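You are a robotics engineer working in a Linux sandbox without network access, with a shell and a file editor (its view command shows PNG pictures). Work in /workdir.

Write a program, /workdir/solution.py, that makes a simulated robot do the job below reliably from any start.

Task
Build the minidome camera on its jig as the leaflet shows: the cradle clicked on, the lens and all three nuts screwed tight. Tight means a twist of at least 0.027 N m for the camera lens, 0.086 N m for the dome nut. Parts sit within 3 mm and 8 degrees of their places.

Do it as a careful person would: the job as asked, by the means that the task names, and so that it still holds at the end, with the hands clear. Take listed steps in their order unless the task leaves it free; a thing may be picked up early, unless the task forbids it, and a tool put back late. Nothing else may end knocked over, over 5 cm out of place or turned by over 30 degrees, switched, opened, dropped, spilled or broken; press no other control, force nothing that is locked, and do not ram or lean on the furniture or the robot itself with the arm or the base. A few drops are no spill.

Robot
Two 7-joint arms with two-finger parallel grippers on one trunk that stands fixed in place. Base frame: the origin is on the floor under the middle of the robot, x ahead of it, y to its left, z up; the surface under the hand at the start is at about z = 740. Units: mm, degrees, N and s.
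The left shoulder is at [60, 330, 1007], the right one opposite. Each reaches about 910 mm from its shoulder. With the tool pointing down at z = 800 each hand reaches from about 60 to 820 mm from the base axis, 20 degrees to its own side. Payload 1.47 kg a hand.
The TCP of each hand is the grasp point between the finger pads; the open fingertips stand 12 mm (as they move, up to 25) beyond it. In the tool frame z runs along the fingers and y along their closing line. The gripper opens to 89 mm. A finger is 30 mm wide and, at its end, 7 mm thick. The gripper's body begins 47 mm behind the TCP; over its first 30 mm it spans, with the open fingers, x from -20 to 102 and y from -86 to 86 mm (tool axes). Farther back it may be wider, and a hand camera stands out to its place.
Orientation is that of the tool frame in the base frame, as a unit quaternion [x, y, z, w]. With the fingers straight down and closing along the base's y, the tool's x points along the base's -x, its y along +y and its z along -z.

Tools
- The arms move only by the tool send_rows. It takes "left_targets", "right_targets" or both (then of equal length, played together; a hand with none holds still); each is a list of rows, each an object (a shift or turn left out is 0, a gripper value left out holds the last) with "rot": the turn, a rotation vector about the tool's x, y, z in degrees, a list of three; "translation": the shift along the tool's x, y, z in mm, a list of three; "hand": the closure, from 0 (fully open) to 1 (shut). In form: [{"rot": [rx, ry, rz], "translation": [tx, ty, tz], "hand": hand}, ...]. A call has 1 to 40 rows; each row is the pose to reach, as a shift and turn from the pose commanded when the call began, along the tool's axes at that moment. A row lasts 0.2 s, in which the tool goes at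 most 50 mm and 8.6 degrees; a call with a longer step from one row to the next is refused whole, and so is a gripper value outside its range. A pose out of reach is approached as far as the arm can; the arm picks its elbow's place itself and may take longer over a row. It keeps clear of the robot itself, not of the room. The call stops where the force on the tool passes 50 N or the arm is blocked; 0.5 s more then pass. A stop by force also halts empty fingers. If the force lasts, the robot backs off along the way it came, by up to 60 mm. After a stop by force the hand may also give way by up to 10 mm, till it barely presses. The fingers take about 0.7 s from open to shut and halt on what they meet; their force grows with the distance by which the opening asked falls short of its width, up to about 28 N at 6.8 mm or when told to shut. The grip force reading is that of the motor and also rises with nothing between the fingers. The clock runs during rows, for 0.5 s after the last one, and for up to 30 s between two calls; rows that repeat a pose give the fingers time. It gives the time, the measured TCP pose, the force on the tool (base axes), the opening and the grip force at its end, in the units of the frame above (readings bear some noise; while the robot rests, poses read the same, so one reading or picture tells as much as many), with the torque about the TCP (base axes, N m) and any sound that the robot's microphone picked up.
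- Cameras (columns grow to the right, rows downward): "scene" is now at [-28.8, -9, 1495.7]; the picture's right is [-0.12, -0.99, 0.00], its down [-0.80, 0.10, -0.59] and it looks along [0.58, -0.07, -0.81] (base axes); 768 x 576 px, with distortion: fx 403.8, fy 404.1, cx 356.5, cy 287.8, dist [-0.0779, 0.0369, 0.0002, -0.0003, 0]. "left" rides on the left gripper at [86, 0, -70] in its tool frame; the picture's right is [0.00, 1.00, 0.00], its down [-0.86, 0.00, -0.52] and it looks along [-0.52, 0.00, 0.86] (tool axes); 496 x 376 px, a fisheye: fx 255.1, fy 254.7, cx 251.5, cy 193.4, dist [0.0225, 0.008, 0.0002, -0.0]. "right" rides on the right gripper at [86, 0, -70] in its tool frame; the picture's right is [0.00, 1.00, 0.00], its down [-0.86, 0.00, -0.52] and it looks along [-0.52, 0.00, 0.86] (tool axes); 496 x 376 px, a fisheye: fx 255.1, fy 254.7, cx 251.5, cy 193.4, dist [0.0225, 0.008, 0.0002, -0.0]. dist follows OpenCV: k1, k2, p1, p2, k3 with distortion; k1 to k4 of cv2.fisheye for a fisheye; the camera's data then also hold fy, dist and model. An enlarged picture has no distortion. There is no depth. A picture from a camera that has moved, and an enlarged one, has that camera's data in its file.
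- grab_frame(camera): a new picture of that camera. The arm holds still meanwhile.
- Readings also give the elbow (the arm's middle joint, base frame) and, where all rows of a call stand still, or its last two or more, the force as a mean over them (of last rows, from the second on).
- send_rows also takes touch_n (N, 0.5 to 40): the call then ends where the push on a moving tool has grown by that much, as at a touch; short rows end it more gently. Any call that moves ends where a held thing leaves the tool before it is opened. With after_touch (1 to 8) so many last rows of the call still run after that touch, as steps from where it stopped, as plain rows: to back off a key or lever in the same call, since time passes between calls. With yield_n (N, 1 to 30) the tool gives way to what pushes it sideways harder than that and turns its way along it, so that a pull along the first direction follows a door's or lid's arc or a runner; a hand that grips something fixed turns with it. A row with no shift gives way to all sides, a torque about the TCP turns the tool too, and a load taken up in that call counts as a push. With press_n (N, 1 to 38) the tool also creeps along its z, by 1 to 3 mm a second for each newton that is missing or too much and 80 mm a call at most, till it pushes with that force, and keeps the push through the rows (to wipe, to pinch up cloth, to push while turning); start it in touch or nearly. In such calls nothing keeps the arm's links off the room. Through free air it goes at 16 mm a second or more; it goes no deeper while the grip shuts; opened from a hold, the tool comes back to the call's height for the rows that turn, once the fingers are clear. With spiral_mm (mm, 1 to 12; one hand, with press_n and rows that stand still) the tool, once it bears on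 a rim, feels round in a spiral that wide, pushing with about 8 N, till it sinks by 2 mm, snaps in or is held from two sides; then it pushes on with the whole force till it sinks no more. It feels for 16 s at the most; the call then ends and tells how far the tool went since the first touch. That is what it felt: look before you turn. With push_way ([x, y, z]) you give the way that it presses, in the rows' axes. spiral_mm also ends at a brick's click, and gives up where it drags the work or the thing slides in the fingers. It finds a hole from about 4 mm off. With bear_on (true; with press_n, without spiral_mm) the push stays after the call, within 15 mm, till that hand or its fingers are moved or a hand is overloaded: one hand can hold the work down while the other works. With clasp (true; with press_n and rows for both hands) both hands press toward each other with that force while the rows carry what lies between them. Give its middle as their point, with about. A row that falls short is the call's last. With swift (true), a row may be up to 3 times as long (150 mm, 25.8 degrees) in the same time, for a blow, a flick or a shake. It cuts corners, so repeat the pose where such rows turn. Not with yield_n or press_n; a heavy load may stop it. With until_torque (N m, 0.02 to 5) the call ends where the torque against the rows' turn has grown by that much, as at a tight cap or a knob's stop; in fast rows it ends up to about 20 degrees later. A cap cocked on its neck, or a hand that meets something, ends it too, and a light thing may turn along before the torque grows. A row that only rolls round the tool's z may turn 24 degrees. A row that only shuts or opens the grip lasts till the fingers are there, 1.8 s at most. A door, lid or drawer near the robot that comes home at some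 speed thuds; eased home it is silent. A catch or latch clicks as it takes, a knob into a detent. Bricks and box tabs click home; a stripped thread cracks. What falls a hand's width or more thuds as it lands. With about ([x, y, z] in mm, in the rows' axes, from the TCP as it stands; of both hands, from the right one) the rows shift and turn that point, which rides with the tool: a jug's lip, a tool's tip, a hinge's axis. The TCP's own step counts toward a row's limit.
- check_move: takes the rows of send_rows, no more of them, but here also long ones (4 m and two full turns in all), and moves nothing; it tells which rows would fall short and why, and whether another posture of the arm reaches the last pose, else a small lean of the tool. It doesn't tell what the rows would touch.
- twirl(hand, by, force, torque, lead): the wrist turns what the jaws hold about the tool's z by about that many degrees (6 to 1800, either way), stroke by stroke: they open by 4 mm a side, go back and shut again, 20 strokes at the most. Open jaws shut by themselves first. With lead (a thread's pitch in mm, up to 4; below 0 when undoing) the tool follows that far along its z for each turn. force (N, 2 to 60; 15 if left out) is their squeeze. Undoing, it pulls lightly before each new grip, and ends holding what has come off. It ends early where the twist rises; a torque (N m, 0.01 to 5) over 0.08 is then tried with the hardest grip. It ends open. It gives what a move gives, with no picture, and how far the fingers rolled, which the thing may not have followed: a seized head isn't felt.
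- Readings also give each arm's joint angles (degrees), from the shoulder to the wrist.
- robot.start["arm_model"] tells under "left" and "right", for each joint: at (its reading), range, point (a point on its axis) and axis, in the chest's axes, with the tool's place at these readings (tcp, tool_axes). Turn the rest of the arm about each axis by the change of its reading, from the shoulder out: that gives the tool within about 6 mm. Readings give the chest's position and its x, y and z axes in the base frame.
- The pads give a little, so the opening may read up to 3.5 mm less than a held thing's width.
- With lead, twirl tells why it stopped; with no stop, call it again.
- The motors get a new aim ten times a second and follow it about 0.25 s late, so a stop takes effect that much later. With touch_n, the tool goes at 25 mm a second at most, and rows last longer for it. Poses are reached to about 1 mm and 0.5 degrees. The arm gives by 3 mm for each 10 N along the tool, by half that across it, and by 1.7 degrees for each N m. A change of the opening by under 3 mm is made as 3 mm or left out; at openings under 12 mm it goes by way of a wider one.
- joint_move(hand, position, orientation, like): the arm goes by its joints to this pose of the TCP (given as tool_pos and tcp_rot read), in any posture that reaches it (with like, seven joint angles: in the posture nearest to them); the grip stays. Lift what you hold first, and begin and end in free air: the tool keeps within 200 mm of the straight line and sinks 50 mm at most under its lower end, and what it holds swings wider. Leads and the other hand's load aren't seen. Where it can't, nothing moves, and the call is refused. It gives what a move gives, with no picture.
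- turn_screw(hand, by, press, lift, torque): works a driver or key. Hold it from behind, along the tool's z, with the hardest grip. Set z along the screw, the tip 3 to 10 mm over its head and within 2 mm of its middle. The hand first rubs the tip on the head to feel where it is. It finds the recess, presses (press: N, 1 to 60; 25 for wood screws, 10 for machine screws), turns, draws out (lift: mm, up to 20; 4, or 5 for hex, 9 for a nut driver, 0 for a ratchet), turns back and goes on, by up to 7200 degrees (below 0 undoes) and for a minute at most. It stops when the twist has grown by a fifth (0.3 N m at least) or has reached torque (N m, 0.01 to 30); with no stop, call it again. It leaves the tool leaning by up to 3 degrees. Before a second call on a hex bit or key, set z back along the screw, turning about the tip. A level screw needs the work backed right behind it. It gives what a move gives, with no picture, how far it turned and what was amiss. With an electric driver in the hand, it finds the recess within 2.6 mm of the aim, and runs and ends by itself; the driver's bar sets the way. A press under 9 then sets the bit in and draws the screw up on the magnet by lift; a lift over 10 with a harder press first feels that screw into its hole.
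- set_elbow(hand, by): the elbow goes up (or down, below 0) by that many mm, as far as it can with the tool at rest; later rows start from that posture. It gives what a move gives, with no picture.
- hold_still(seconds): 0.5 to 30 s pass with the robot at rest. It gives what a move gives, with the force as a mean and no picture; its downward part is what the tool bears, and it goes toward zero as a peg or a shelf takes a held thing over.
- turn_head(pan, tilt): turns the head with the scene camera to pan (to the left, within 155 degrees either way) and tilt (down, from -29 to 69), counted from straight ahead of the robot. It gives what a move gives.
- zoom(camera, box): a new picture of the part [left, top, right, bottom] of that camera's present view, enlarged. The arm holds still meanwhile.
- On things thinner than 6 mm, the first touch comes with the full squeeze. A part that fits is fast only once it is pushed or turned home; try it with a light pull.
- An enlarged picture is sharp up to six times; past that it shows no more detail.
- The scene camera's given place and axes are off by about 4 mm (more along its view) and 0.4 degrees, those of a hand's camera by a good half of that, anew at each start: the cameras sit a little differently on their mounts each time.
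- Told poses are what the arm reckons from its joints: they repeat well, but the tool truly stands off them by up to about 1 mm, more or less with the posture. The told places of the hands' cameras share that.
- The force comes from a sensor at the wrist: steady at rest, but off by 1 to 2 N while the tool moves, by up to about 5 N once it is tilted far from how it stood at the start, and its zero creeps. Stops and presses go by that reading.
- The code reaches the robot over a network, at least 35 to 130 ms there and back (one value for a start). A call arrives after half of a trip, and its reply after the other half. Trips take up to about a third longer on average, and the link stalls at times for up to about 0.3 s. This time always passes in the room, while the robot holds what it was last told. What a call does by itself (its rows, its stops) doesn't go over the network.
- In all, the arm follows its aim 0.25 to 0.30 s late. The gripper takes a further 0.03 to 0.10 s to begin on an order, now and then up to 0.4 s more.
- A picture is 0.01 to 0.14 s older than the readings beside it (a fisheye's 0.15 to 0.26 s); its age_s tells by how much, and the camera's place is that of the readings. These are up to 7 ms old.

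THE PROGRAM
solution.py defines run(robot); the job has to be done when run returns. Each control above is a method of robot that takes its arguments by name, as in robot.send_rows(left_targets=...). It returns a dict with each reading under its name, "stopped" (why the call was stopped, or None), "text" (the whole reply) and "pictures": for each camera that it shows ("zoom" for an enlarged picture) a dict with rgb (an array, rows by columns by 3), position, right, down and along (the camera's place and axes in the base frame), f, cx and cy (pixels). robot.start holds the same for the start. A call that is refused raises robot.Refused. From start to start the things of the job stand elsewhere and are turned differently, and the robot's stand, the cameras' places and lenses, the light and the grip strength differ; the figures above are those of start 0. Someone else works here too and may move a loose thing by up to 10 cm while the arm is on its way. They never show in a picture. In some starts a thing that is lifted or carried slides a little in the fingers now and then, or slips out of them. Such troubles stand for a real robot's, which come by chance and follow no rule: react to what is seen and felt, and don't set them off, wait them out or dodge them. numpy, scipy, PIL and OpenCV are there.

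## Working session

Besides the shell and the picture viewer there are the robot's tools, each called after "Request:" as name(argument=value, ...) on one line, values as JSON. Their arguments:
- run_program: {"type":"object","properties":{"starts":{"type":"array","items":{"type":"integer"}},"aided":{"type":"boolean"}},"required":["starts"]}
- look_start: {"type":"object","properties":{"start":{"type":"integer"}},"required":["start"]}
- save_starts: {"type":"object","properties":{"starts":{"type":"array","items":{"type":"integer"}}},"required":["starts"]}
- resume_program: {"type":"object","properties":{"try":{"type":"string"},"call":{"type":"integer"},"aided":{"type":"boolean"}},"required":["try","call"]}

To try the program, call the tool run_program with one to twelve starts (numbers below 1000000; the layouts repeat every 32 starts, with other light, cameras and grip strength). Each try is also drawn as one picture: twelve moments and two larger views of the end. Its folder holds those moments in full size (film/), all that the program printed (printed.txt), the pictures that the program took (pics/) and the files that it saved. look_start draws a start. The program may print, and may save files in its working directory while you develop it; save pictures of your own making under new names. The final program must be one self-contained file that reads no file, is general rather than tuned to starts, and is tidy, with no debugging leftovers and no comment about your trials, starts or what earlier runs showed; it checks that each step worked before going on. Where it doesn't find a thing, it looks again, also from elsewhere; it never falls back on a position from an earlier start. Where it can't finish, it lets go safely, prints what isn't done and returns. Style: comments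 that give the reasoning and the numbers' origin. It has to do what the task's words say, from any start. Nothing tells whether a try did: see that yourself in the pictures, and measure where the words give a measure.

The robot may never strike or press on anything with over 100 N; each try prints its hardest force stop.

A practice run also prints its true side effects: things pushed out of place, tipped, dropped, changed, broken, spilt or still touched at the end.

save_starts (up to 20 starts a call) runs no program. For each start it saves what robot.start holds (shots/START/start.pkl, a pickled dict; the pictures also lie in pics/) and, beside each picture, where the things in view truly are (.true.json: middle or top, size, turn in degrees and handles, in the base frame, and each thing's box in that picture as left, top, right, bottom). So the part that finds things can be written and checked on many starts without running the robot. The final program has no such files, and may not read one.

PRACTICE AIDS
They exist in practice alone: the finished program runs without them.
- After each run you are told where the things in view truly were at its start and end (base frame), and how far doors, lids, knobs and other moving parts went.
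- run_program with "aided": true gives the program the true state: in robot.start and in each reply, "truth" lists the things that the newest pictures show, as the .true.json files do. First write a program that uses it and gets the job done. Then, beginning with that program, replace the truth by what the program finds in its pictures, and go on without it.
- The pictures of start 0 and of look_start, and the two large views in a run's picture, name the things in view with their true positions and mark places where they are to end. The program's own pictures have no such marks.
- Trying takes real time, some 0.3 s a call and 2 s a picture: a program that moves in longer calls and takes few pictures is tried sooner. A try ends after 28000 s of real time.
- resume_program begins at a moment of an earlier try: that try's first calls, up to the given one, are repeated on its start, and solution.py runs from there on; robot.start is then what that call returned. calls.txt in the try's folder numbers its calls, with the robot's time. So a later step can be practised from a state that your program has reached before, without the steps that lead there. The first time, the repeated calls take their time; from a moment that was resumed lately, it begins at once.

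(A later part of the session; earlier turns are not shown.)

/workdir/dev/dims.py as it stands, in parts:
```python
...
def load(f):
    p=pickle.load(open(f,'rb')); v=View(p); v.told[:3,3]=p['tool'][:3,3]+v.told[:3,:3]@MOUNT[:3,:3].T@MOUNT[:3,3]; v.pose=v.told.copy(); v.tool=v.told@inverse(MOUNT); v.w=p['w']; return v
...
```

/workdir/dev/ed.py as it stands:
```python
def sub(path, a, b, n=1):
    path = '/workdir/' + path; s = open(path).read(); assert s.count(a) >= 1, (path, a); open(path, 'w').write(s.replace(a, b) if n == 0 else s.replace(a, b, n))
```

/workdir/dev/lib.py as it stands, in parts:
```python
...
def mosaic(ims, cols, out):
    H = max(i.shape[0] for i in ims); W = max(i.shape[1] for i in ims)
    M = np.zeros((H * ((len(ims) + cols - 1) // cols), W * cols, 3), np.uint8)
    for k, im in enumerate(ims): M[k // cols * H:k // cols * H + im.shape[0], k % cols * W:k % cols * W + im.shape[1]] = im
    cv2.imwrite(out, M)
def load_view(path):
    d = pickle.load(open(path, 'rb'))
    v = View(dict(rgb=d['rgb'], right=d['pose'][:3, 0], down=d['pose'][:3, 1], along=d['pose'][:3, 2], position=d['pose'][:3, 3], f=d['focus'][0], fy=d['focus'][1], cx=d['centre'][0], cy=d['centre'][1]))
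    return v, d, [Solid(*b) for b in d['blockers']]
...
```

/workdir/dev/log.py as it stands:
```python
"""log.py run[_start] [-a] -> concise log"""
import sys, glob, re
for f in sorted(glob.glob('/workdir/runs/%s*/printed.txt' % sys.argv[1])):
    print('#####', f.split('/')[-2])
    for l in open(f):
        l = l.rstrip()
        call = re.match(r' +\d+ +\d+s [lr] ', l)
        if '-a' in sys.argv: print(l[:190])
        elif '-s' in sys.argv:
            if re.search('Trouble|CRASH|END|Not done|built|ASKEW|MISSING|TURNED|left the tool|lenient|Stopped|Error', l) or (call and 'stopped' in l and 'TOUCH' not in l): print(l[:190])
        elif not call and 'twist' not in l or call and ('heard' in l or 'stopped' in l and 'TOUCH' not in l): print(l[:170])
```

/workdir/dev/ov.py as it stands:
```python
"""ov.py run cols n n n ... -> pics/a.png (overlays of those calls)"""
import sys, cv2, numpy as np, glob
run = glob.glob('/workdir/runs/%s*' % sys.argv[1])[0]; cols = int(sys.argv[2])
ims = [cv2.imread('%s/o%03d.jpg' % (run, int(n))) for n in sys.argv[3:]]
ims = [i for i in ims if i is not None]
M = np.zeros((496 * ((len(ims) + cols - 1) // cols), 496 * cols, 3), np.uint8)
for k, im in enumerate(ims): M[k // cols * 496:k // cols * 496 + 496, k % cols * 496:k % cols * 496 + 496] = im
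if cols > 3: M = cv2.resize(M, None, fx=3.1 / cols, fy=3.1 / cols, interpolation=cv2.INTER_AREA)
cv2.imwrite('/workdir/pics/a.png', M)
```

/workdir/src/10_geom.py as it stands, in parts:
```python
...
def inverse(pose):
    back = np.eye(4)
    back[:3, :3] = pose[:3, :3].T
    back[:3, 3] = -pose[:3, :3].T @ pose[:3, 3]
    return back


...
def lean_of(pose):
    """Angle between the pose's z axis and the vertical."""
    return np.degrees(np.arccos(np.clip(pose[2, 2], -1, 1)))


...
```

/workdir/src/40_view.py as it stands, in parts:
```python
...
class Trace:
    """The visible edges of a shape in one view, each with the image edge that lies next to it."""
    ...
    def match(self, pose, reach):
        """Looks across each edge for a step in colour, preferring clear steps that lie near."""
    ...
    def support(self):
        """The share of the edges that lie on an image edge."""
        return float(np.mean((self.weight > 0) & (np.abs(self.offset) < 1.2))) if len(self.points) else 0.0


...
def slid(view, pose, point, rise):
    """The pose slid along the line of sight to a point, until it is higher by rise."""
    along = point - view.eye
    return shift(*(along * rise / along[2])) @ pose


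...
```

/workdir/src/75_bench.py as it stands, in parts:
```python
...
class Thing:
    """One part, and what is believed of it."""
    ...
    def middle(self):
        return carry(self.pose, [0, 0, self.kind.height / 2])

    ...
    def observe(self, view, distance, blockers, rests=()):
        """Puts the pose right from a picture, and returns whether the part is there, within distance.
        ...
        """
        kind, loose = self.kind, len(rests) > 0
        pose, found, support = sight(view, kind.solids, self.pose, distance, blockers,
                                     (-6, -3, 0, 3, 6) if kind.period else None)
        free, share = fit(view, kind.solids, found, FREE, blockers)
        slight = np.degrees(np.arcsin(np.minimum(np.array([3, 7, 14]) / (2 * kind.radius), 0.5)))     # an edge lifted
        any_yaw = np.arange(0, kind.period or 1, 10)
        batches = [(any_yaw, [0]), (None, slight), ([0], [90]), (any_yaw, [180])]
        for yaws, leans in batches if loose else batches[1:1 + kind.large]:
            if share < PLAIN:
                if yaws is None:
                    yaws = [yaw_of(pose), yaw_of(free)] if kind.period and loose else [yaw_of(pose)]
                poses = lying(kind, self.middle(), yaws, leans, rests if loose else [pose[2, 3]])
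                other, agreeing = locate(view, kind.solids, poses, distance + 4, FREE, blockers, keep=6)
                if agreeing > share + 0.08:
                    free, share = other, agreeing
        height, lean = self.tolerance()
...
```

```bash
cd /workdir; python3 dev/log.py 029_start13 -a | sed -n '/== mount hood/,/== mount cover/p' | cut -c1-200 | head -150
```

```text
== mount hood after call 366 t 539 real 549
   plan right tilt 0 0.1s yaw -180 -> -165 goal [ 647.65 -138.36  801.1 ] [-1. 31. -0. 91.  0. 58. -1.]
  367   541s r joint_move  dq 0 -> [662.3, -342.1, 867.0] F[-0.1, -0.1, 0.0] Tz-0.030 w54.1/0
  368   542s r 1 rows hand 0.56  -> [661.8, -344.4, 867.0] F[-0.3, -0.1, 0.1] Tz-0.030 w38.7/0
      see 369 hood loose ok [ 663.83 -342.58  740.  ] moved [1.21 1.31 0.   0.  ] | L 0.94 z+0.8 F 0.90 z+0.9 l0.6 | 0.1s
  370   544s r 4 rows  -> [664.1, -342.4, 784.1] F[-0.1, 0.0, 0.0] Tz-0.030 w38.7/0
      see 371 hood loose ok [ 663.19 -342.15  740.  ] moved [-0.64  0.43  0.    0.  ] | L 0.77 z+0.7 F 0.80 z+0.8 l0.6 | 0.2s
  372   545s r 1 rows  -> [663.2, -342.4, 778.6] F[-0.2, 0.2, 0.1] Tz-0.020 w38.7/0
  373   547s r 4 rows {'touch_n': 6} -> [663.4, -342.1, 766.8] F[-0.1, 0.1, 0.2] Tz-0.030 w38.7/0
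  374   548s r 2 rows hand 0.73  -> [663.4, -342.1, 767.0] F[-0.3, -0.1, 0.6] Tz-0.030 w24.3/1
  375   551s r 13 rows  -> [647.5, -138.3, 853.2] F[-0.2, 0.2, 0.1] Tz-0.030 w24.3/1
      see 376 hood held ok ASKEW 1.2 [ 644.83 -139.17  821.63] moved [-2.51 -0.8  -4.57  4.49] | L 0.54 z-3.1 F 0.51 z-3.8 l1.2 | 0.1s
      sight 376 lens [ 647.33 -138.63  794.6 ] moved [-0.32 -0.27  0.  ] rise 2.27 sup 0.63
  377   552s r 2 rows  -> [650.0, -138.5, 846.4] F[0.1, -0.4, -0.1] Tz-0.030 w24.3/1
  378   555s r 12 rows {'touch_n': 4.0} -> [649.6, -138.4, 834.6] F[-0.3, -0.2, -0.3] Tz-0.020 w25.0/2 stopped in row 11 (right hand): TOUCH
  379   557s r 4 rows {'touch_n': 4.0} -> [650.3, -138.4, 833.1] F[0.1, -0.2, 2.7] Tz-0.020 w25.0/3
      lowered to 0.4
  380   558s r 1 rows hand 0.56  -> [649.9, -138.2, 830.5] F[-0.2, 0.0, -0.1] Tz-0.030 w38.7/0
  381   559s r 4 rows  -> [650.1, -138.1, 855.6] F[-0.1, -0.2, -0.2] Tz-0.030 w38.7/0
      see 382 hood set MISSING [ 647.33 -138.63  801.1 ] moved [0. 0. 0. 0.] | L 0.28 z+2.3 F 0.28 z+2.2 l0.9 | 0.3s
Trouble: the lens hood is not where it was put
  383   561s r 1 rows hand 0.50  -> [650.1, -138.1, 855.3] F[-0.1, -0.1, -0.1] Tz-0.030 w44.8/0
  384   562s r 1 rows  -> [649.7, -138.4, 865.7] F[-0.4, 0.1, 0.0] Tz-0.040 w44.8/0
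  385   564s r joint_move  dq 1 -> [350.1, -304.9, 1179.5] F[0.0, 0.1, 0.1] Tz-0.030 w44.8/0
  386   565s r turn_head {'pan': -8.0, 'tilt': 50} -> [350.2, -304.6, 1180.3] F[0.0, 0.2, -0.1] Tz-0.040 w44.8/0
   stock cover(473,-500) nut(771,-550) nut(718,-282) nut(584,-261) hood?(755,-657)  wall -584
  396   571s r joint_move  dq 2 -> [647.0, -139.6, 931.9] F[0.1, -0.1, 0.0] Tz-0.030 w44.8/0
  397   573s r 1 rows hand 0.00  -> [646.9, -138.6, 930.3] F[0.1, 0.0, 0.0] Tz-0.030 w89.0/0
      see 398 hood loose MISSING ASKEW 0.0 [ 647.33 -138.63  801.1 ] moved [0. 0. 0. 0.] | L 0.33 z-0.4 F 0.29 z-0.7 l5.1 S 0.29 z-21.2 l4.4 S 0.28 z-13.2 l30.7 S 0.35 z+7.2 l87.4 S 0.39 z-0
  399   583s r joint_move  dq 1 -> [450.0, -300.3, 960.1] F[0.1, 0.1, 0.2] Tz-0.030 w89.0/0
  400   584s r 1 rows hand 0.00  -> [449.9, -300.1, 959.8] F[0.0, 0.0, -0.1] Tz-0.030 w89.0/0
  402   586s r joint_move  dq 4 -> [448.9, 1.8, 960.4] F[-0.3, 0.2, -0.1] Tz-0.020 w89.0/0
  403   587s r 1 rows hand 0.00  -> [450.0, 0.2, 959.9] F[0.1, 0.0, 0.0] Tz-0.030 w89.0/0
  405   590s r joint_move  dq 1 -> [350.9, -304.6, 1179.7] F[0.2, 0.0, 0.0] Tz-0.030 w89.0/0
  406   592s l joint_move  dq 1 -> [450.0, 300.1, 960.1] F[0.5, 0.3, 0.5] Tz-0.020 w44.2/0
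  407   593s l 1 rows hand 0.00  -> [450.0, 300.4, 960.1] F[0.1, 0.2, 0.3] Tz-0.010 w88.3/0
  409   596s l joint_move  dq 0 -> [350.0, 329.7, 1180.1] F[-0.2, 0.2, 0.2] Tz-0.010 w88.3/0
  410   598s r joint_move  dq 1 -> [674.3, -303.5, 946.8] F[0.6, 0.3, -0.2] Tz-0.040 w89.0/0
  411   599s r 1 rows hand 0.00  -> [674.3, -303.4, 946.6] F[0.5, 0.3, -0.3] Tz-0.050 w89.0/0
  413   602s r joint_move  dq 1 -> [681.6, -31.3, 946.4] F[0.1, 0.4, 0.1] Tz-0.050 w89.0/0
  414   602s r 1 rows hand 0.00  -> [681.7, -32.2, 946.8] F[0.4, 0.2, -0.2] Tz-0.030 w89.0/0
  416   606s r joint_move  dq 1 -> [351.0, -305.0, 1179.3] F[0.2, -0.2, -0.1] Tz-0.030 w89.0/0
  417   608s l joint_move  dq 2 -> [674.7, 303.3, 946.2] F[0.0, 0.0, 0.3] Tz-0.030 w88.3/0
  418   609s l 1 rows hand 0.00  -> [674.4, 303.5, 946.5] F[-0.2, 0.2, 0.3] Tz-0.030 w88.3/0
Trouble: the lens hood is nowhere to be seen
  420   611s l 1 rows hand 0.00  -> [674.5, 303.5, 946.5] F[-0.1, 0.3, 0.3] Tz-0.050 w88.3/0
  421   613s l joint_move  dq 1 -> [349.7, 330.3, 1180.9] F[0.4, 0.5, 1.3] Tz-0.010 w88.3/0
  422   614s r turn_head {'pan': -8.0, 'tilt': 50} -> [350.8, -305.0, 1179.4] F[0.0, 0.0, -0.1] Tz-0.020 w89.0/0
   stock cover(473,-500) nut(771,-550) nut(718,-282) nut(584,-261) MISSING wall -584
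  432   622s r joint_move  dq 1 -> [646.8, -139.0, 931.5] F[-0.1, -0.1, 0.2] Tz-0.030 w89.0/0
  433   623s r 1 rows hand 0.00  -> [646.7, -139.0, 931.3] F[0.0, -0.2, 0.3] Tz-0.030 w89.0/0
      see 434 hood loose MISSING ASKEW 0.0 [ 647.33 -138.63  801.1 ] moved [0. 0. 0. 0.] | L 0.41 z+9.6 F 0.42 z+17.3 l5.2 S 0.28 z-6.8 l3.9 S 0.32 z-14.1 l28.3 S 0.47 z-2.0 l92.0 S 0.31 z-2
  435   632s r joint_move  dq 1 -> [451.0, -299.5, 959.7] F[-0.3, -0.1, 0.2] Tz-0.020 w89.0/0
  436   634s r 1 rows hand 0.00  -> [451.1, -299.5, 959.8] F[-0.2, -0.3, 0.4] Tz-0.020 w89.0/0
  438   636s r joint_move  dq 4 -> [450.4, 1.7, 959.9] F[-0.3, 0.3, 0.2] Tz-0.020 w89.0/0
  439   637s r 1 rows hand 0.00  -> [450.8, 0.5, 960.1] F[-0.1, 0.0, 0.3] Tz-0.020 w89.0/0
  441   642s r joint_move  dq 2 -> [350.3, -303.9, 1180.2] F[0.0, -0.1, 0.2] Tz-0.030 w89.0/0
  442   646s l joint_move  dq 2 -> [450.2, 299.7, 959.8] F[0.2, 0.2, 0.2] Tz-0.010 w88.3/0
  443   647s l 1 rows hand 0.00  -> [450.1, 299.8, 960.0] F[0.3, 0.1, 0.5] Tz-0.020 w88.3/0
  445   653s l joint_move  dq 1 -> [349.7, 330.3, 1180.7] F[0.2, 0.0, 0.4] Tz-0.020 w88.3/0
  446   657s r joint_move  dq 2 -> [675.2, -302.7, 946.7] F[0.8, -0.2, 0.1] Tz-0.020 w89.0/0
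  447   658s r 1 rows hand 0.00  -> [675.6, -302.6, 946.8] F[0.2, 0.5, 0.0] Tz-0.060 w89.0/0
  449   663s r joint_move  dq 1 -> [350.1, -304.6, 1179.9] F[-0.1, -0.2, 0.2] Tz-0.020 w89.0/0
  450   667s l joint_move  dq 0 -> [739.5, 328.0, 861.9] F[0.1, 0.0, 0.4] Tz-0.030 w88.3/0
  451   668s l 1 rows hand 0.00  -> [739.4, 328.0, 862.1] F[0.0, 0.1, 0.6] Tz-0.040 w88.3/0
      see 452 hood loose MISSING [784.   327.65 740.  ] moved [0. 0. 0. 0.] | L 0.21 z-0.5 F 0.27 z-0.4 l9.7 S 0.22 z+1.6 l4.4 S 0.25 z+12.0 l31.7 S 0.29 z+16.6 l92.9 S 0.24 z+15.4 l175.3 | 
  453   674s l joint_move  dq 1 -> [349.6, 330.1, 1180.1] F[0.3, 0.2, 0.6] Tz-0.010 w88.3/0
  454   680s r joint_move  dq 1 -> [681.3, -32.6, 948.1] F[0.4, 0.2, -0.4] Tz-0.020 w89.0/0
  455   680s r 1 rows hand 0.00  -> [681.4, -32.7, 946.9] F[0.3, 0.2, -0.1] Tz-0.030 w89.0/0
  457   686s r joint_move  dq 1 -> [349.7, -304.9, 1180.9] F[0.1, -0.6, 0.1] Tz-0.020 w89.0/0
  458   690s l joint_move  dq 3 -> [674.8, 303.8, 946.1] F[0.3, -0.2, 0.4] Tz-0.020 w88.3/0
  459   691s l 1 rows hand 0.00  -> [674.8, 303.8, 946.6] F[0.3, -0.2, 0.4] Tz-0.020 w88.3/0
Trouble: the lens hood is nowhere to be seen
  461   693s l 1 rows hand 0.00  -> [674.8, 303.8, 946.5] F[0.3, -0.3, 0.4] Tz-0.020 w88.3/0
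  462   697s l joint_move  dq 1 -> [349.9, 330.2, 1179.8] F[0.3, 0.2, 0.5] Tz-0.020 w88.3/0
  463   698s r turn_head {'pan': -8.0, 'tilt': 50} -> [350.1, -304.8, 1180.7] F[0.0, 0.0, 0.1] Tz-0.020 w89.0/0
   stock cover(473,-500) nut(771,-550) nut(718,-282) nut(584,-261) MISSING wall -584
  473   704s r joint_move  dq 2 -> [647.4, -138.5, 931.0] F[0.3, 0.3, 0.5] Tz-0.010 w89.0/0
  474   705s r 1 rows hand 0.00  -> [647.0, -138.6, 931.3] F[0.0, -0.1, 0.1] Tz-0.020 w89.0/0
      see 475 hood loose ok ASKEW 18.3 [ 648.65 -138.11  807.1 ] moved [1.33 0.52 6.   3.63] | L 0.55 z+5.8 F 0.80 z+6.0 l18.3 | 0.2s
   plan right tilt 8 0.1s yaw -176 -> -176 goal [600.   0. 740.] [18. 55.  0. 39.  0. 97. 14.]
  476   710s r joint_move  dq 1 -> [675.3, -132.0, 932.7] F[-0.1, 0.0, 0.3] Tz-0.020 w89.0/0
  477   711s r 1 rows hand 0.56  -> [675.2, -132.0, 932.6] F[-0.1, 0.0, 0.3] Tz-0.020 w38.7/0
      see 478 hood loose ok ASKEW 20.8 [ 648.29 -137.86  806.77] moved [-0.36  0.25 -0.33  3.35] | L 0.75 z-0.1 F 0.88 z-0.3 l2.8 | 0.3s
  479   713s r 4 rows  -> [662.6, -136.1, 849.8] F[-0.1, -0.1, 0.2] Tz-0.020 w38.7/0
      see 480 hood loose ok ASKEW 20.9 [ 647.7  -138.67  807.06] moved [-0.59 -0.81  0.28  0.31] | L 0.91 z+0.3 F 0.90 z+0.3 l0.2 | 0.3s
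  481   714s r 1 rows  -> [661.4, -136.8, 845.3] F[0.3, -0.3, 0.7] Tz-0.030 w38.7/0
  482   716s r 4 rows {'touch_n': 6} -> [658.7, -137.3, 833.7] F[0.0, -0.2, 0.5] Tz-0.030 w38.7/0
  483   717s r 1 rows hand 0.68  -> [658.6, -137.3, 833.8] F[0.0, -0.2, 0.5] Tz-0.020 w28.2/0
  484   718s r 4 rows {'touch_n': 3} -> [657.5, -137.2, 830.7] F[-0.1, -0.2, 0.2] Tz-0.020 w28.2/0
  485   719s r 2 rows hand 0.73  -> [657.5, -137.2, 830.9] F[-0.2, -0.1, 0.4] Tz-0.020 w25.0/2
  486   720s r 1 rows  -> [657.5, -137.2, 830.9] F[-0.1, -0.2, 0.4] Tz-0.020 w25.0/2
  487   722s r 9 rows  -> [600.9, 0.2, 776.1] F[0.2, 0.1, 0.5] Tz-0.020 w25.0/3
  488   724s r 10 rows {'touch_n': 4.0} -> [600.8, 0.1, 766.9] F[0.1, 0.2, 0.6] Tz-0.020 w25.0/2 stopped in row 8 (right hand): TOUCH
  489   726s r 4 rows {'touch_n': 4.0} -> [600.9, 0.2, 766.9] F[0.0, -0.3, 0.9] Tz-0.010 w25.0/2 stopped in row 3 (right hand): TOUCH
      lowered to 1.1
  490   727s r 1 rows hand 0.56  -> [600.9, 0.2, 766.8] F[0.2, 0.0, 0.2] Tz-0.020 w38.7/0
  491   728s r 4 rows  -> [600.6, -0.3, 790.8] F[0.1, 0.2, 0.1] Tz-0.020 w38.7/0
  492   729s r 2 rows  -> [600.2, -0.3, 865.1] F[0.2, 0.2, 0.5] Tz-0.020 w38.7/0
   plan right tilt 0 0.1s yaw 165 -> 150 goal [ 647.33 -138.63  801.1 ] [31. 37. -0. 81.  0. 62. 46.]
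  493   731s r joint_move  dq 0 -> [599.5, 0.7, 868.2] F[0.2, 0.1, 0.0] Tz-0.020 w38.7/0
  494   731s r 1 rows hand 0.56  -> [599.5, -0.1, 867.7] F[0.0, 0.0, 0.2] Tz-0.020 w38.7/0
      see 495 hood loose ok [600.21   0.08 740.  ] moved [0.21 0.08 0.   0.  ] | L 0.93 z+0.7 F 0.90 z+0.9 l0.5 | 0.1s
  496   733s r 4 rows  -> [600.1, 0.1, 784.5] F[0.2, 0.0, 0.2] Tz-0.020 w38.7/0
      see 497 hood loose ok [599.46  -0.02 740.  ] moved [-0.75 -0.1   0.    0.  ] | L 0.62 z+0.6 F 0.67 z+0.7 l0.6 S 0.67 z+0.7 l0.7 S 0.67 z+0.7 l0.7 S 0.25 z+10.2 l98.6 S 0.65 z+11.6 l179
  498   736s r 1 rows  -> [598.9, 0.4, 779.2] F[0.1, 0.1, 0.3] Tz-0.020 w38.7/0
  499   737s r 4 rows {'touch_n': 6} -> [599.2, -0.4, 767.2] F[-0.1, -0.1, 0.2] Tz-0.020 w38.7/0
  500   738s r 2 rows hand 0.73  -> [599.1, -0.5, 767.1] F[-0.1, -0.1, 0.2] Tz-0.010 w25.0/0
  501   741s r 10 rows  -> [647.1, -138.6, 853.1] F[0.0, 0.0, 0.2] Tz-0.020 w25.0/0
      see 502 hood held MISSING [ 647.37 -138.64  826.  ] moved [0. 0. 0. 0.] | L 0.19 z-0.4 F 0.18 z-0.4 l1.2 | 0.1s
Trouble: the lens hood is not in the fingers as it was taken
  503   744s r 9 rows  -> [599.4, 0.4, 777.3] F[-0.2, -0.1, 0.2] Tz-0.020 w25.0/0
  504   746s r 10 rows {'touch_n': 4.0} -> [599.2, -0.5, 764.9] F[-0.5, -0.2, 2.2] Tz-0.010 w25.0/0
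      lowered to -2.2
  505   748s r 1 rows hand 0.56  -> [598.8, 0.3, 764.1] F[-0.2, -0.2, 0.4] Tz-0.020 w38.7/0
  506   749s r 4 rows  -> [598.8, 0.2, 788.5] F[-0.2, 0.0, 0.2] Tz-0.020 w38.7/0
  507   751s r 2 rows  -> [599.6, -0.4, 864.7] F[0.0, 0.0, 0.1] Tz-0.020 w38.7/0
  508   754s r joint_move  dq 1 -> [349.3, -304.6, 1179.4] F[0.0, 0.0, 0.5] Tz-0.030 w38.7/0
  509   756s r turn_head {'pan': -8.0, 'tilt': 50} -> [349.8, -304.5, 1179.2] F[-0.2, 0.0, 0.2] Tz-0.030 w38.7/0
   stock cover(473,-500) nut(771,-550) nut(718,-282) nut(584,-261) hood(598,0)  wall -584
   plan right tilt 0 0.1s yaw 75 -> 60 goal [ 647.33 -138.63  801.1 ] [ 32.  37.  -0.  82.   0.  61. 136.]
  519   764s r joint_move  dq 1 -> [597.8, 0.2, 866.3] F[-0.3, -0.1, 0.2] Tz-0.030 w38.7/0
  520   765s r 1 rows hand 0.56  -> [597.9, 0.2, 866.3] F[-0.1, -0.1, 0.3] Tz-0.020 w38.7/0
      see 521 hood loose ok [599.96  -0.91 740.  ] moved [ 2.04 -1.23  0.    0.  ] | L 0.91 z+0.9 F 0.91 z+1.0 l0.5 | 0.1s
  522   767s r 4 rows  -> [600.1, -1.0, 783.9] F[-0.3, -0.1, 0.1] Tz-0.020 w38.7/0
      see 523 hood loose ok [600.09  -0.02 740.  ] moved [0.14 0.89 0.   0.  ] | L 0.80 z+0.9 F 0.80 z+1.0 l0.6 | 0.2s
  524   768s r 1 rows  -> [599.8, 0.0, 778.8] F[-0.1, 0.0, 0.2] Tz-0.030 w38.7/0
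  525   769s r 4 rows {'touch_n': 6} -> [600.5, 0.2, 766.5] F[-0.3, -0.2, 0.5] Tz-0.030 w38.7/0
  526   770s r 2 rows hand 0.73  -> [600.5, 0.1, 766.5] F[-0.5, 0.1, 0.1] Tz-0.030 w25.0/0
  527   773s r 10 rows  -> [647.3, -138.3, 851.8] F[-0.3, 0.0, 0.2] Tz-0.020 w25.0/0
      see 528 hood held MISSING [ 647.24 -138.43  825.3 ] moved [0. 0. 0. 0.] | L 0.14 z-1.8 F 0.18 z-3.9 l3.5 | 0.1s
Trouble: the lens hood is not in the fingers as it was taken
  529   777s r 9 rows  -> [600.3, -0.1, 777.2] F[-0.4, -0.2, 0.3] Tz-0.030 w25.0/0
  530   779s r 10 rows {'touch_n': 4.0} -> [600.6, 0.3, 765.0] F[-0.5, 0.0, 1.0] Tz-0.020 w25.0/0 stopped in row 10 (right hand): TOUCH
  531   781s r 3 rows {'touch_n': 4.0} -> [600.6, 0.4, 765.0] F[-0.6, -0.2, 1.1] Tz-0.030 w24.3/0 stopped in row 3 (right hand): TOUCH
      lowered to -1.5
  532   782s r 1 rows hand 0.56  -> [600.6, 0.4, 765.0] F[-0.3, -0.1, 0.4] Tz-0.030 w38.4/0
  533   783s r 4 rows  -> [600.4, 0.4, 789.1] F[-0.3, -0.3, 0.1] Tz-0.030 w38.7/0
  534   784s r 2 rows  -> [599.7, 0.6, 863.8] F[-0.4, -0.6, -0.4] Tz-0.030 w38.4/0
  535   789s r joint_move  dq 1 -> [350.5, -304.9, 1179.9] F[-0.2, -0.1, 0.1] Tz-0.030 w38.7/0
  536   790s r turn_head {'pan': -8.0, 'tilt': 50} -> [350.4, -304.9, 1180.0] F[0.1, -0.2, 0.5] Tz-0.030 w38.7/0
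   stock cover(473,-500) nut(771,-550) nut(718,-282) nut(584,-261) hood(598,0)  wall -584
   plan right tilt 0 0.1s yaw -15 -> -30 goal [ 647.33 -138.63  801.1 ] [  32.   37.   -0.   82.    0.   61. -134.]
  546   797s r joint_move  dq 0 -> [597.8, -0.3, 866.8] F[-0.2, -0.1, 0.0] Tz-0.030 w38.7/0
  547   798s r 1 rows hand 0.56  -> [598.2, 0.3, 867.2] F[-0.2, 0.0, 0.3] Tz-0.030 w38.7/0
      see 548 hood loose ok [599.49  -0.7  740.  ] moved [ 1.2  -0.81  0.    0.  ] | L 0.92 z+1.0 F 0.90 z+1.0 l0.5 | 0.1s
  549   800s r 4 rows  -> [599.5, -1.2, 783.7] F[-0.6, 0.2, 0.3] Tz-0.030 w38.7/0
      see 550 hood loose ok [600.38  -0.95 740.  ] moved [ 0.88 -0.25  0.    0.  ] | L 0.60 z+0.5 F 0.60 z+0.6 l0.5 S 0.61 z+0.6 l0.5 S 0.62 z+0.6 l0.5 S 0.23 z+10.0 l97.8 S 0.64 z+11.4 l179
  551   803s r 1 rows  -> [600.6, -1.2, 778.9] F[-0.3, 0.2, 0.4] Tz-0.030 w38.7/0
  552   804s r 4 rows {'touch_n': 6} -> [600.8, -1.0, 766.8] F[-0.3, -0.1, 0.3] Tz-0.020 w38.7/0
```

```bash
cd /workdir; python3 dev/ov.py 029_start13 3 368 370 376 382 398 475; ls runs/029_start13 | grep hood
```

```text
state_7_hood.pkl
v369_hood.pkl
v371_hood.pkl
v376_hood.pkl
v382_hood.pkl
v398_hood.pkl
v434_hood.pkl
v452_hood.pkl
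v475_hood.pkl
v478_hood.pkl
v480_hood.pkl
v495_hood.pkl
v497_hood.pkl
v502_hood.pkl
v521_hood.pkl
v523_hood.pkl
v528_hood.pkl
v548_hood.pkl
v550_hood.pkl
v555_hood.pkl
v574_hood.pkl
v576_hood.pkl
v581_hood.pkl
v600_hood.pkl
v602_hood.pkl
v607_hood.pkl
v612_hood.pkl[ WARN:0@0.009] global loadsave.cpp:275 findDecoder imread_('/workdir/runs/029_start13/o368.jpg'): can't open/read file: check file path/integrity
[ WARN:0@0.009] global loadsave.cpp:275 findDecoder imread_('/workdir/runs/029_start13/o370.jpg'): can't open/read file: check file path/integrity
```

```bash
cd /workdir; for f in runs/*/printed.txt; do awk -v f=$f '/== mount hood/{p=1} /== mount cover/{p=0} p && /hand 0.7[0-9]/{print f, $0; getline; print "      ", $0}' $f; done | cut -c1-170 | head -60
```

```text
runs/025_start0/printed.txt   242   354s r 2 rows hand 0.73  -> [839.5, -313.9, 770.3] F[0.5, -0.1, 0.1] Tz0.000 w24.5/1 
         243   357s r 11 rows  -> [660.4, -260.1, 779.8] F[0.1, -0.3, -0.2] Tz0.010 w24.5/1 
runs/025_start0/printed.txt   255   371s r 2 rows hand 0.73  -> [659.2, -259.6, 767.5] F[0.4, -0.2, 0.0] Tz0.010 w24.5/1 
         256   375s r 13 rows  -> [647.1, -39.2, 853.6] F[0.1, -0.1, -0.1] Tz0.010 w24.5/0 
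runs/029_start12/printed.txt   300   442s r 2 rows hand 0.73  -> [532.4, -212.2, 767.5] F[0.2, -0.3, 0.0] Tz0.010 w24.3/1 
         301   446s r 12 rows  -> [651.2, -37.4, 854.0] F[0.0, -0.1, 0.0] Tz0.010 w24.3/1 
runs/029_start13/printed.txt   374   548s r 2 rows hand 0.73  -> [663.4, -342.1, 767.0] F[-0.3, -0.1, 0.6] Tz-0.030 w24.3/1 
         375   551s r 13 rows  -> [647.5, -138.3, 853.2] F[-0.2, 0.2, 0.1] Tz-0.030 w24.3/1 
runs/029_start13/printed.txt   485   719s r 2 rows hand 0.73  -> [657.5, -137.2, 830.9] F[-0.2, -0.1, 0.4] Tz-0.020 w25.0/2 
         486   720s r 1 rows  -> [657.5, -137.2, 830.9] F[-0.1, -0.2, 0.4] Tz-0.020 w25.0/2 
runs/029_start13/printed.txt   500   738s r 2 rows hand 0.73  -> [599.1, -0.5, 767.1] F[-0.1, -0.1, 0.2] Tz-0.010 w25.0/0 
         501   741s r 10 rows  -> [647.1, -138.6, 853.1] F[0.0, 0.0, 0.2] Tz-0.020 w25.0/0 
runs/029_start13/printed.txt   526   770s r 2 rows hand 0.73  -> [600.5, 0.1, 766.5] F[-0.5, 0.1, 0.1] Tz-0.030 w25.0/0 
         527   773s r 10 rows  -> [647.3, -138.3, 851.8] F[-0.3, 0.0, 0.2] Tz-0.020 w25.0/0 
runs/029_start13/printed.txt   553   806s r 2 rows hand 0.73  -> [600.7, -1.1, 766.6] F[-0.4, -0.1, 0.2] Tz-0.020 w25.0/0 
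         554   808s r 10 rows  -> [647.4, -138.8, 853.0] F[-0.3, -0.2, 0.2] Tz-0.030 w25.0/0 
runs/029_start13/printed.txt   579   834s r 2 rows hand 0.73  -> [600.0, -1.2, 766.8] F[-0.1, 0.0, 0.4] Tz-0.020 w24.3/0 
         580   837s r 10 rows  -> [648.0, -138.6, 852.9] F[-0.5, 0.1, 0.1] Tz-0.030 w24.3/0 
runs/029_start13/printed.txt   605   863s r 2 rows hand 0.73  -> [599.7, -0.4, 767.6] F[-0.5, -0.1, 0.1] Tz-0.030 w25.0/1 
         606   866s r 10 rows  -> [647.4, -138.9, 854.1] F[-0.3, 0.0, -0.1] Tz-0.030 w25.0/1 
runs/029_start5/printed.txt   374   526s r 2 rows hand 0.73  -> [455.9, -346.2, 767.4] F[-0.3, -1.4, -0.1] Tz0.000 w24.5/1 
         375   530s r 15 rows  -> [647.5, -88.4, 853.4] F[-0.2, -1.2, 0.3] Tz0.000 w24.5/1 
runs/029_start8/printed.txt   272   397s r 2 rows hand 0.73  -> [671.0, -509.1, 767.6] F[0.0, 0.0, 0.1] Tz-0.010 w24.4/1 
         273   401s r 17 rows  -> [647.9, -138.9, 854.3] F[-0.2, -0.1, -0.1] Tz-0.010 w24.4/1 
```

```bash
cd /workdir; grep -il "hood" runs/*/printed.txt | head -30; grep -i -n "hood" runs/00*/printed.txt runs/01*/printed.txt | head -40 | cut -c1-220
```

```text
runs/003_start0/printed.txt
runs/018_start9/printed.txt
runs/020_start9/printed.txt
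runs/025_start0/printed.txt
runs/025_start5/printed.txt
runs/026_start10/printed.txt
runs/026_start5/printed.txt
runs/029_start12/printed.txt
runs/029_start13/printed.txt
runs/029_start5/printed.txt
runs/029_start8/printed.txt
runs/003_start0/printed.txt:1:[{'name': 'dome base', 'centre': [450.0, -53.0, 756.0], 'size': [112.0, 122.0, 31.0], 'yaw': 93.0, 'tilt': 0, 'foot_top_z': [740.0, 771.0]}, {'name': 'blue sealing ring', 'centre': [748.0, 1
runs/018_start9/printed.txt:268:== 7_hood after call 200 levels [np.float64(0.6), np.float64(0.0)] cpu 27
runs/018_start9/printed.txt:272:      fit 203 hood [ 799.09 -297.29  740.26] yaw 0.1 lean 0.0 sup 0.85 | moved [ 0.03 -1.22  0.26  0.  ] | free lean 0.4 0.87
runs/018_start9/printed.txt:275:      fit 205 hood [ 799.39 -297.33  740.4 ] yaw 0.1 lean 0.0 sup 0.80 | moved [ 0.37 -0.04  0.4   0.  ] | free lean 0.3 0.79
runs/018_start9/printed.txt:294:<run_path>.Trouble: the fingers closed to 13.7 mm on the lens hood
```

```bash
cd /workdir; cat > /tmp/a.py <<'E'
__file__='/workdir/dev/lib.py'
exec(open('/workdir/dev/lib.py').read())
ims=[]
for p in ['029_start13/v376_hood','029_start13/v607_hood']+[g[14:-4] for g in sorted(glob.glob('/workdir/runs/029_start[58]/v*_hood.pkl')+glob.glob('/workdir/runs/029_start12/v*_hood.pkl')) if pickle.load(open(g,'rb'))['held'] is not None]:
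    v,d,bl=load_view('/workdir/runs/%s.pkl'%p)
    im=np.ascontiguousarray((255*(v.rgb[:,:,::-1]/255.)**.5).astype(np.uint8))
    t=Trace(v,HOOD.solids,d['before'],bl,12)
    for q in t.pixels: cv2.circle(im,tuple(np.round(q*16).astype(int)),14,(0,0,255),-1,cv2.LINE_AA,4)
    ims.append(im[::-1,::-1]); print(p, gap(d['before'],d['at']))
mosaic(ims,3,'/workdir/pics/a.png')
E
python3 /tmp/a.py
```

```text
029_start13/v376_hood [-1.87 -0.64 -3.83 -0.89  0.83  4.49]
029_start13/v607_hood [-0.24 -0.15  0.62  0.    0.    0.  ]
029_start12/v302_hood [0.08 0.46 0.58 0.   0.   0.  ]
029_start5/v376_hood [0.93 0.48 0.82 0.   0.   0.  ]
029_start8/v274_hood [0.46 0.73 0.85 0.   0.   0.  ]
```

View /workdir/pics/a.png

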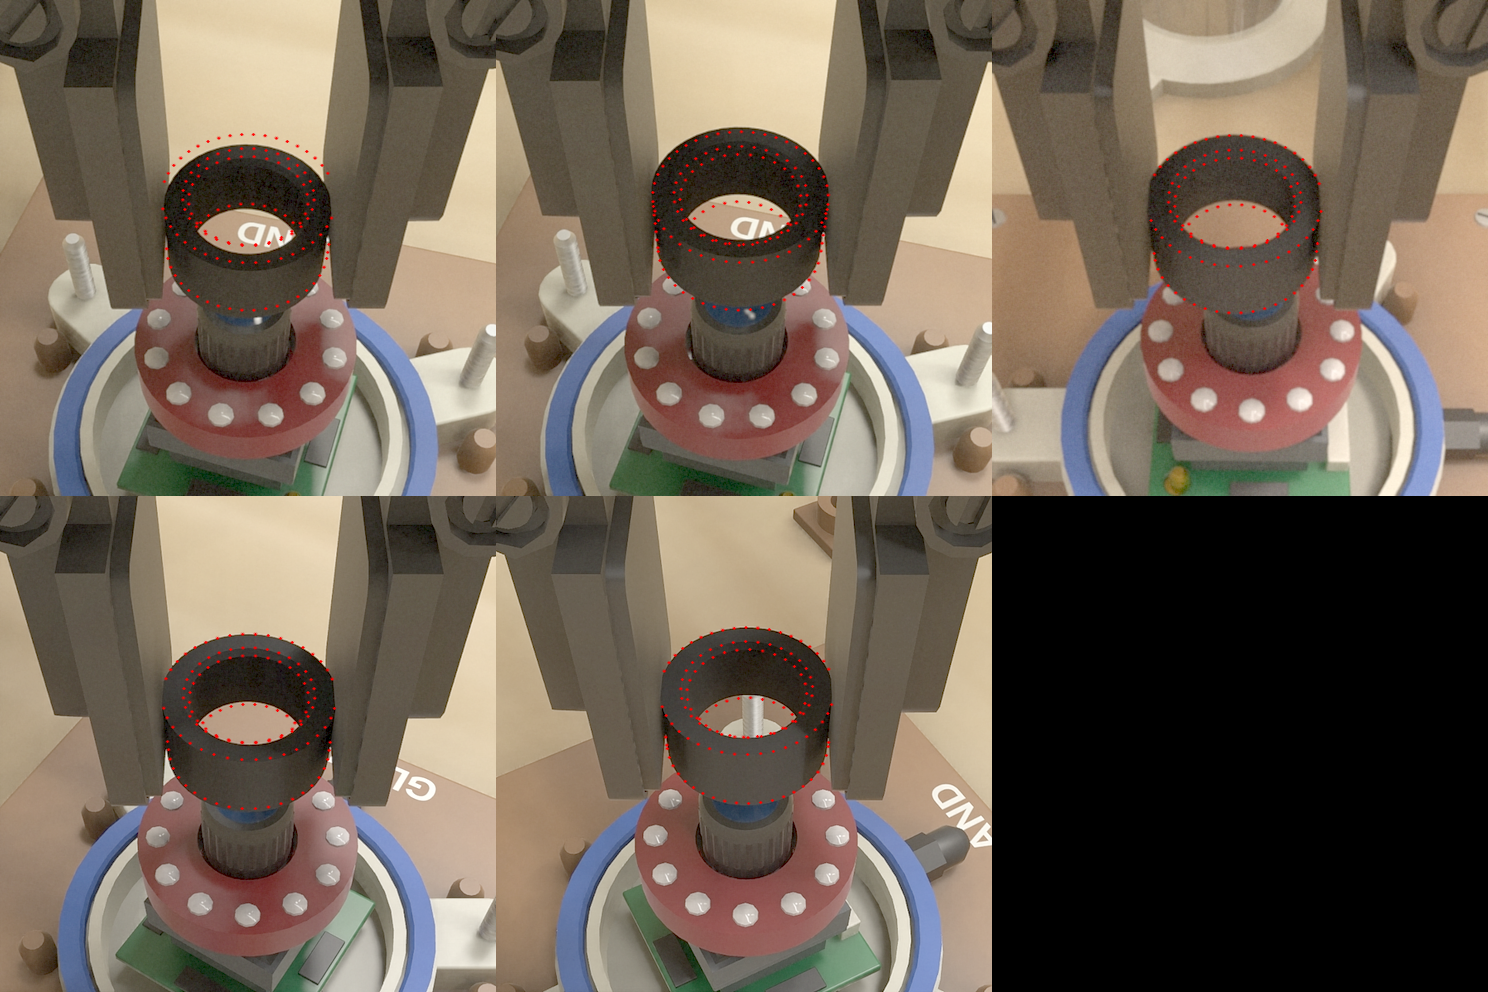

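```bash
cd /workdir; cat > dev/t_observe.py <<'E'
"""t_observe.py pattern [held|set|loose] -> replays Thing.observe on recorded views"""
__file__='/workdir/dev/lib.py'
exec(open('/workdir/dev/lib.py').read())
import sys
K={(k.name.split()[-1] if k is not INFRARED else 'ir'):k for k in ORDER}
for g in sorted(glob.glob('/workdir/runs/%s.pkl'%sys.argv[1])):
    v,d,bl=load_view(g)
    if 'rests' not in d: continue
    what='held' if d['held'] is not None else 'loose' if len(d['rests']) else 'set'
    if what not in sys.argv[2]: continue
    t=Thing(K[d['name']],d['before'].copy(),level=d['level']); t.bias,t.held=d['bias'],d['held']
    c=time.process_time(); ok=t.observe(v,float(sys.argv[3]) if len(sys.argv)>3 else d['distance'],bl,d['rests']); c=time.process_time()-c
    at=slid(v,t.pose,t.middle(),t.bias); tr=Trace(v,t.kind.solids,at,bl); tr.match(at,1.5)
    old=Trace(v,t.kind.solids,d['at'],bl); old.match(d['at'],1.5)
    if not t.level or not ok or lean_of(inverse(d['before'])@d['at'])>0.01 or '-a' in sys.argv:
        print(g[14:-4].ljust(26),what,'ok ' if ok else 'MISS','level' if t.level else 'ASKEW %4.1f'%lean_of(inverse(d['before'])@t.pose),gap(d['before'],t.pose)[:3],'sup %.2f (was %.2f, lean %.1f)'%(tr.support(),old.support(),lean_of(inverse(d['before'])@d['at'])),'%.1fs'%c)
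E
python3 - <<'E'
exec(open('/workdir/dev/ed.py').read())
sub('src/75_bench.py',"batches[1:1 + kind.large]","batches[1:2]")
E
python3 dev/t_observe.py '02[5-9]*/v*' held,set
```

```text
025_start0/v079_board      held ok  level [ 0.01 -0.17  0.  ] sup 0.80 (was 0.80, lean 0.0) 0.3s
026_start10/v063_ring      held ok  ASKEW  1.2 [-0.58  0.73  0.37] sup 0.74 (was 0.74, lean 1.2) 0.1s
029_start13/v134_ring      held ok  ASKEW  2.8 [-1.2   5.17 -0.3 ] sup 0.88 (was 0.88, lean 2.8) 0.4s
029_start13/v245_block     held ok  ASKEW  0.2 [ 0.01  0.47 -4.23] sup 0.67 (was 0.67, lean 0.2) 0.5s
029_start13/v261_lens      held ok  ASKEW  0.7 [ 2.29 -2.2  -2.73] sup 0.49 (was 0.49, lean 0.7) 0.3s
029_start13/v360_ir        held ok  level [-0.24 -0.11  0.  ] sup 0.88 (was 0.88, lean 0.0) 0.4s
029_start13/v376_hood      held ok  ASKEW  1.2 [-2.51 -0.8  -4.57] sup 0.52 (was 0.52, lean 1.2) 0.3s
029_start13/v382_hood      set ok  ASKEW 21.0 [-0.33  0.21  5.09] sup 0.73 (was 0.28, lean 0.0) 0.9s
029_start13/v502_hood      held MISS level [0. 0. 0.] sup 0.06 (was 0.19, lean 0.0) 0.3s
029_start13/v528_hood      held MISS level [0. 0. 0.] sup 0.10 (was 0.18, lean 3.5) 0.3s
029_start13/v555_hood      held MISS level [0. 0. 0.] sup 0.12 (was 0.16, lean 0.0) 0.3s
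029_start13/v581_hood      held MISS level [0. 0. 0.] sup 0.10 (was 0.19, lean 5.2) 0.3s
029_start8/v045_base       held ok  level [-0.04  0.07  0.  ] sup 0.84 (was 0.84, lean 0.0) 0.6s
029_start8/v094_board      held ok  level [-0.1   0.05  0.  ] sup 0.80 (was 0.80, lean 0.0) 0.3s
```

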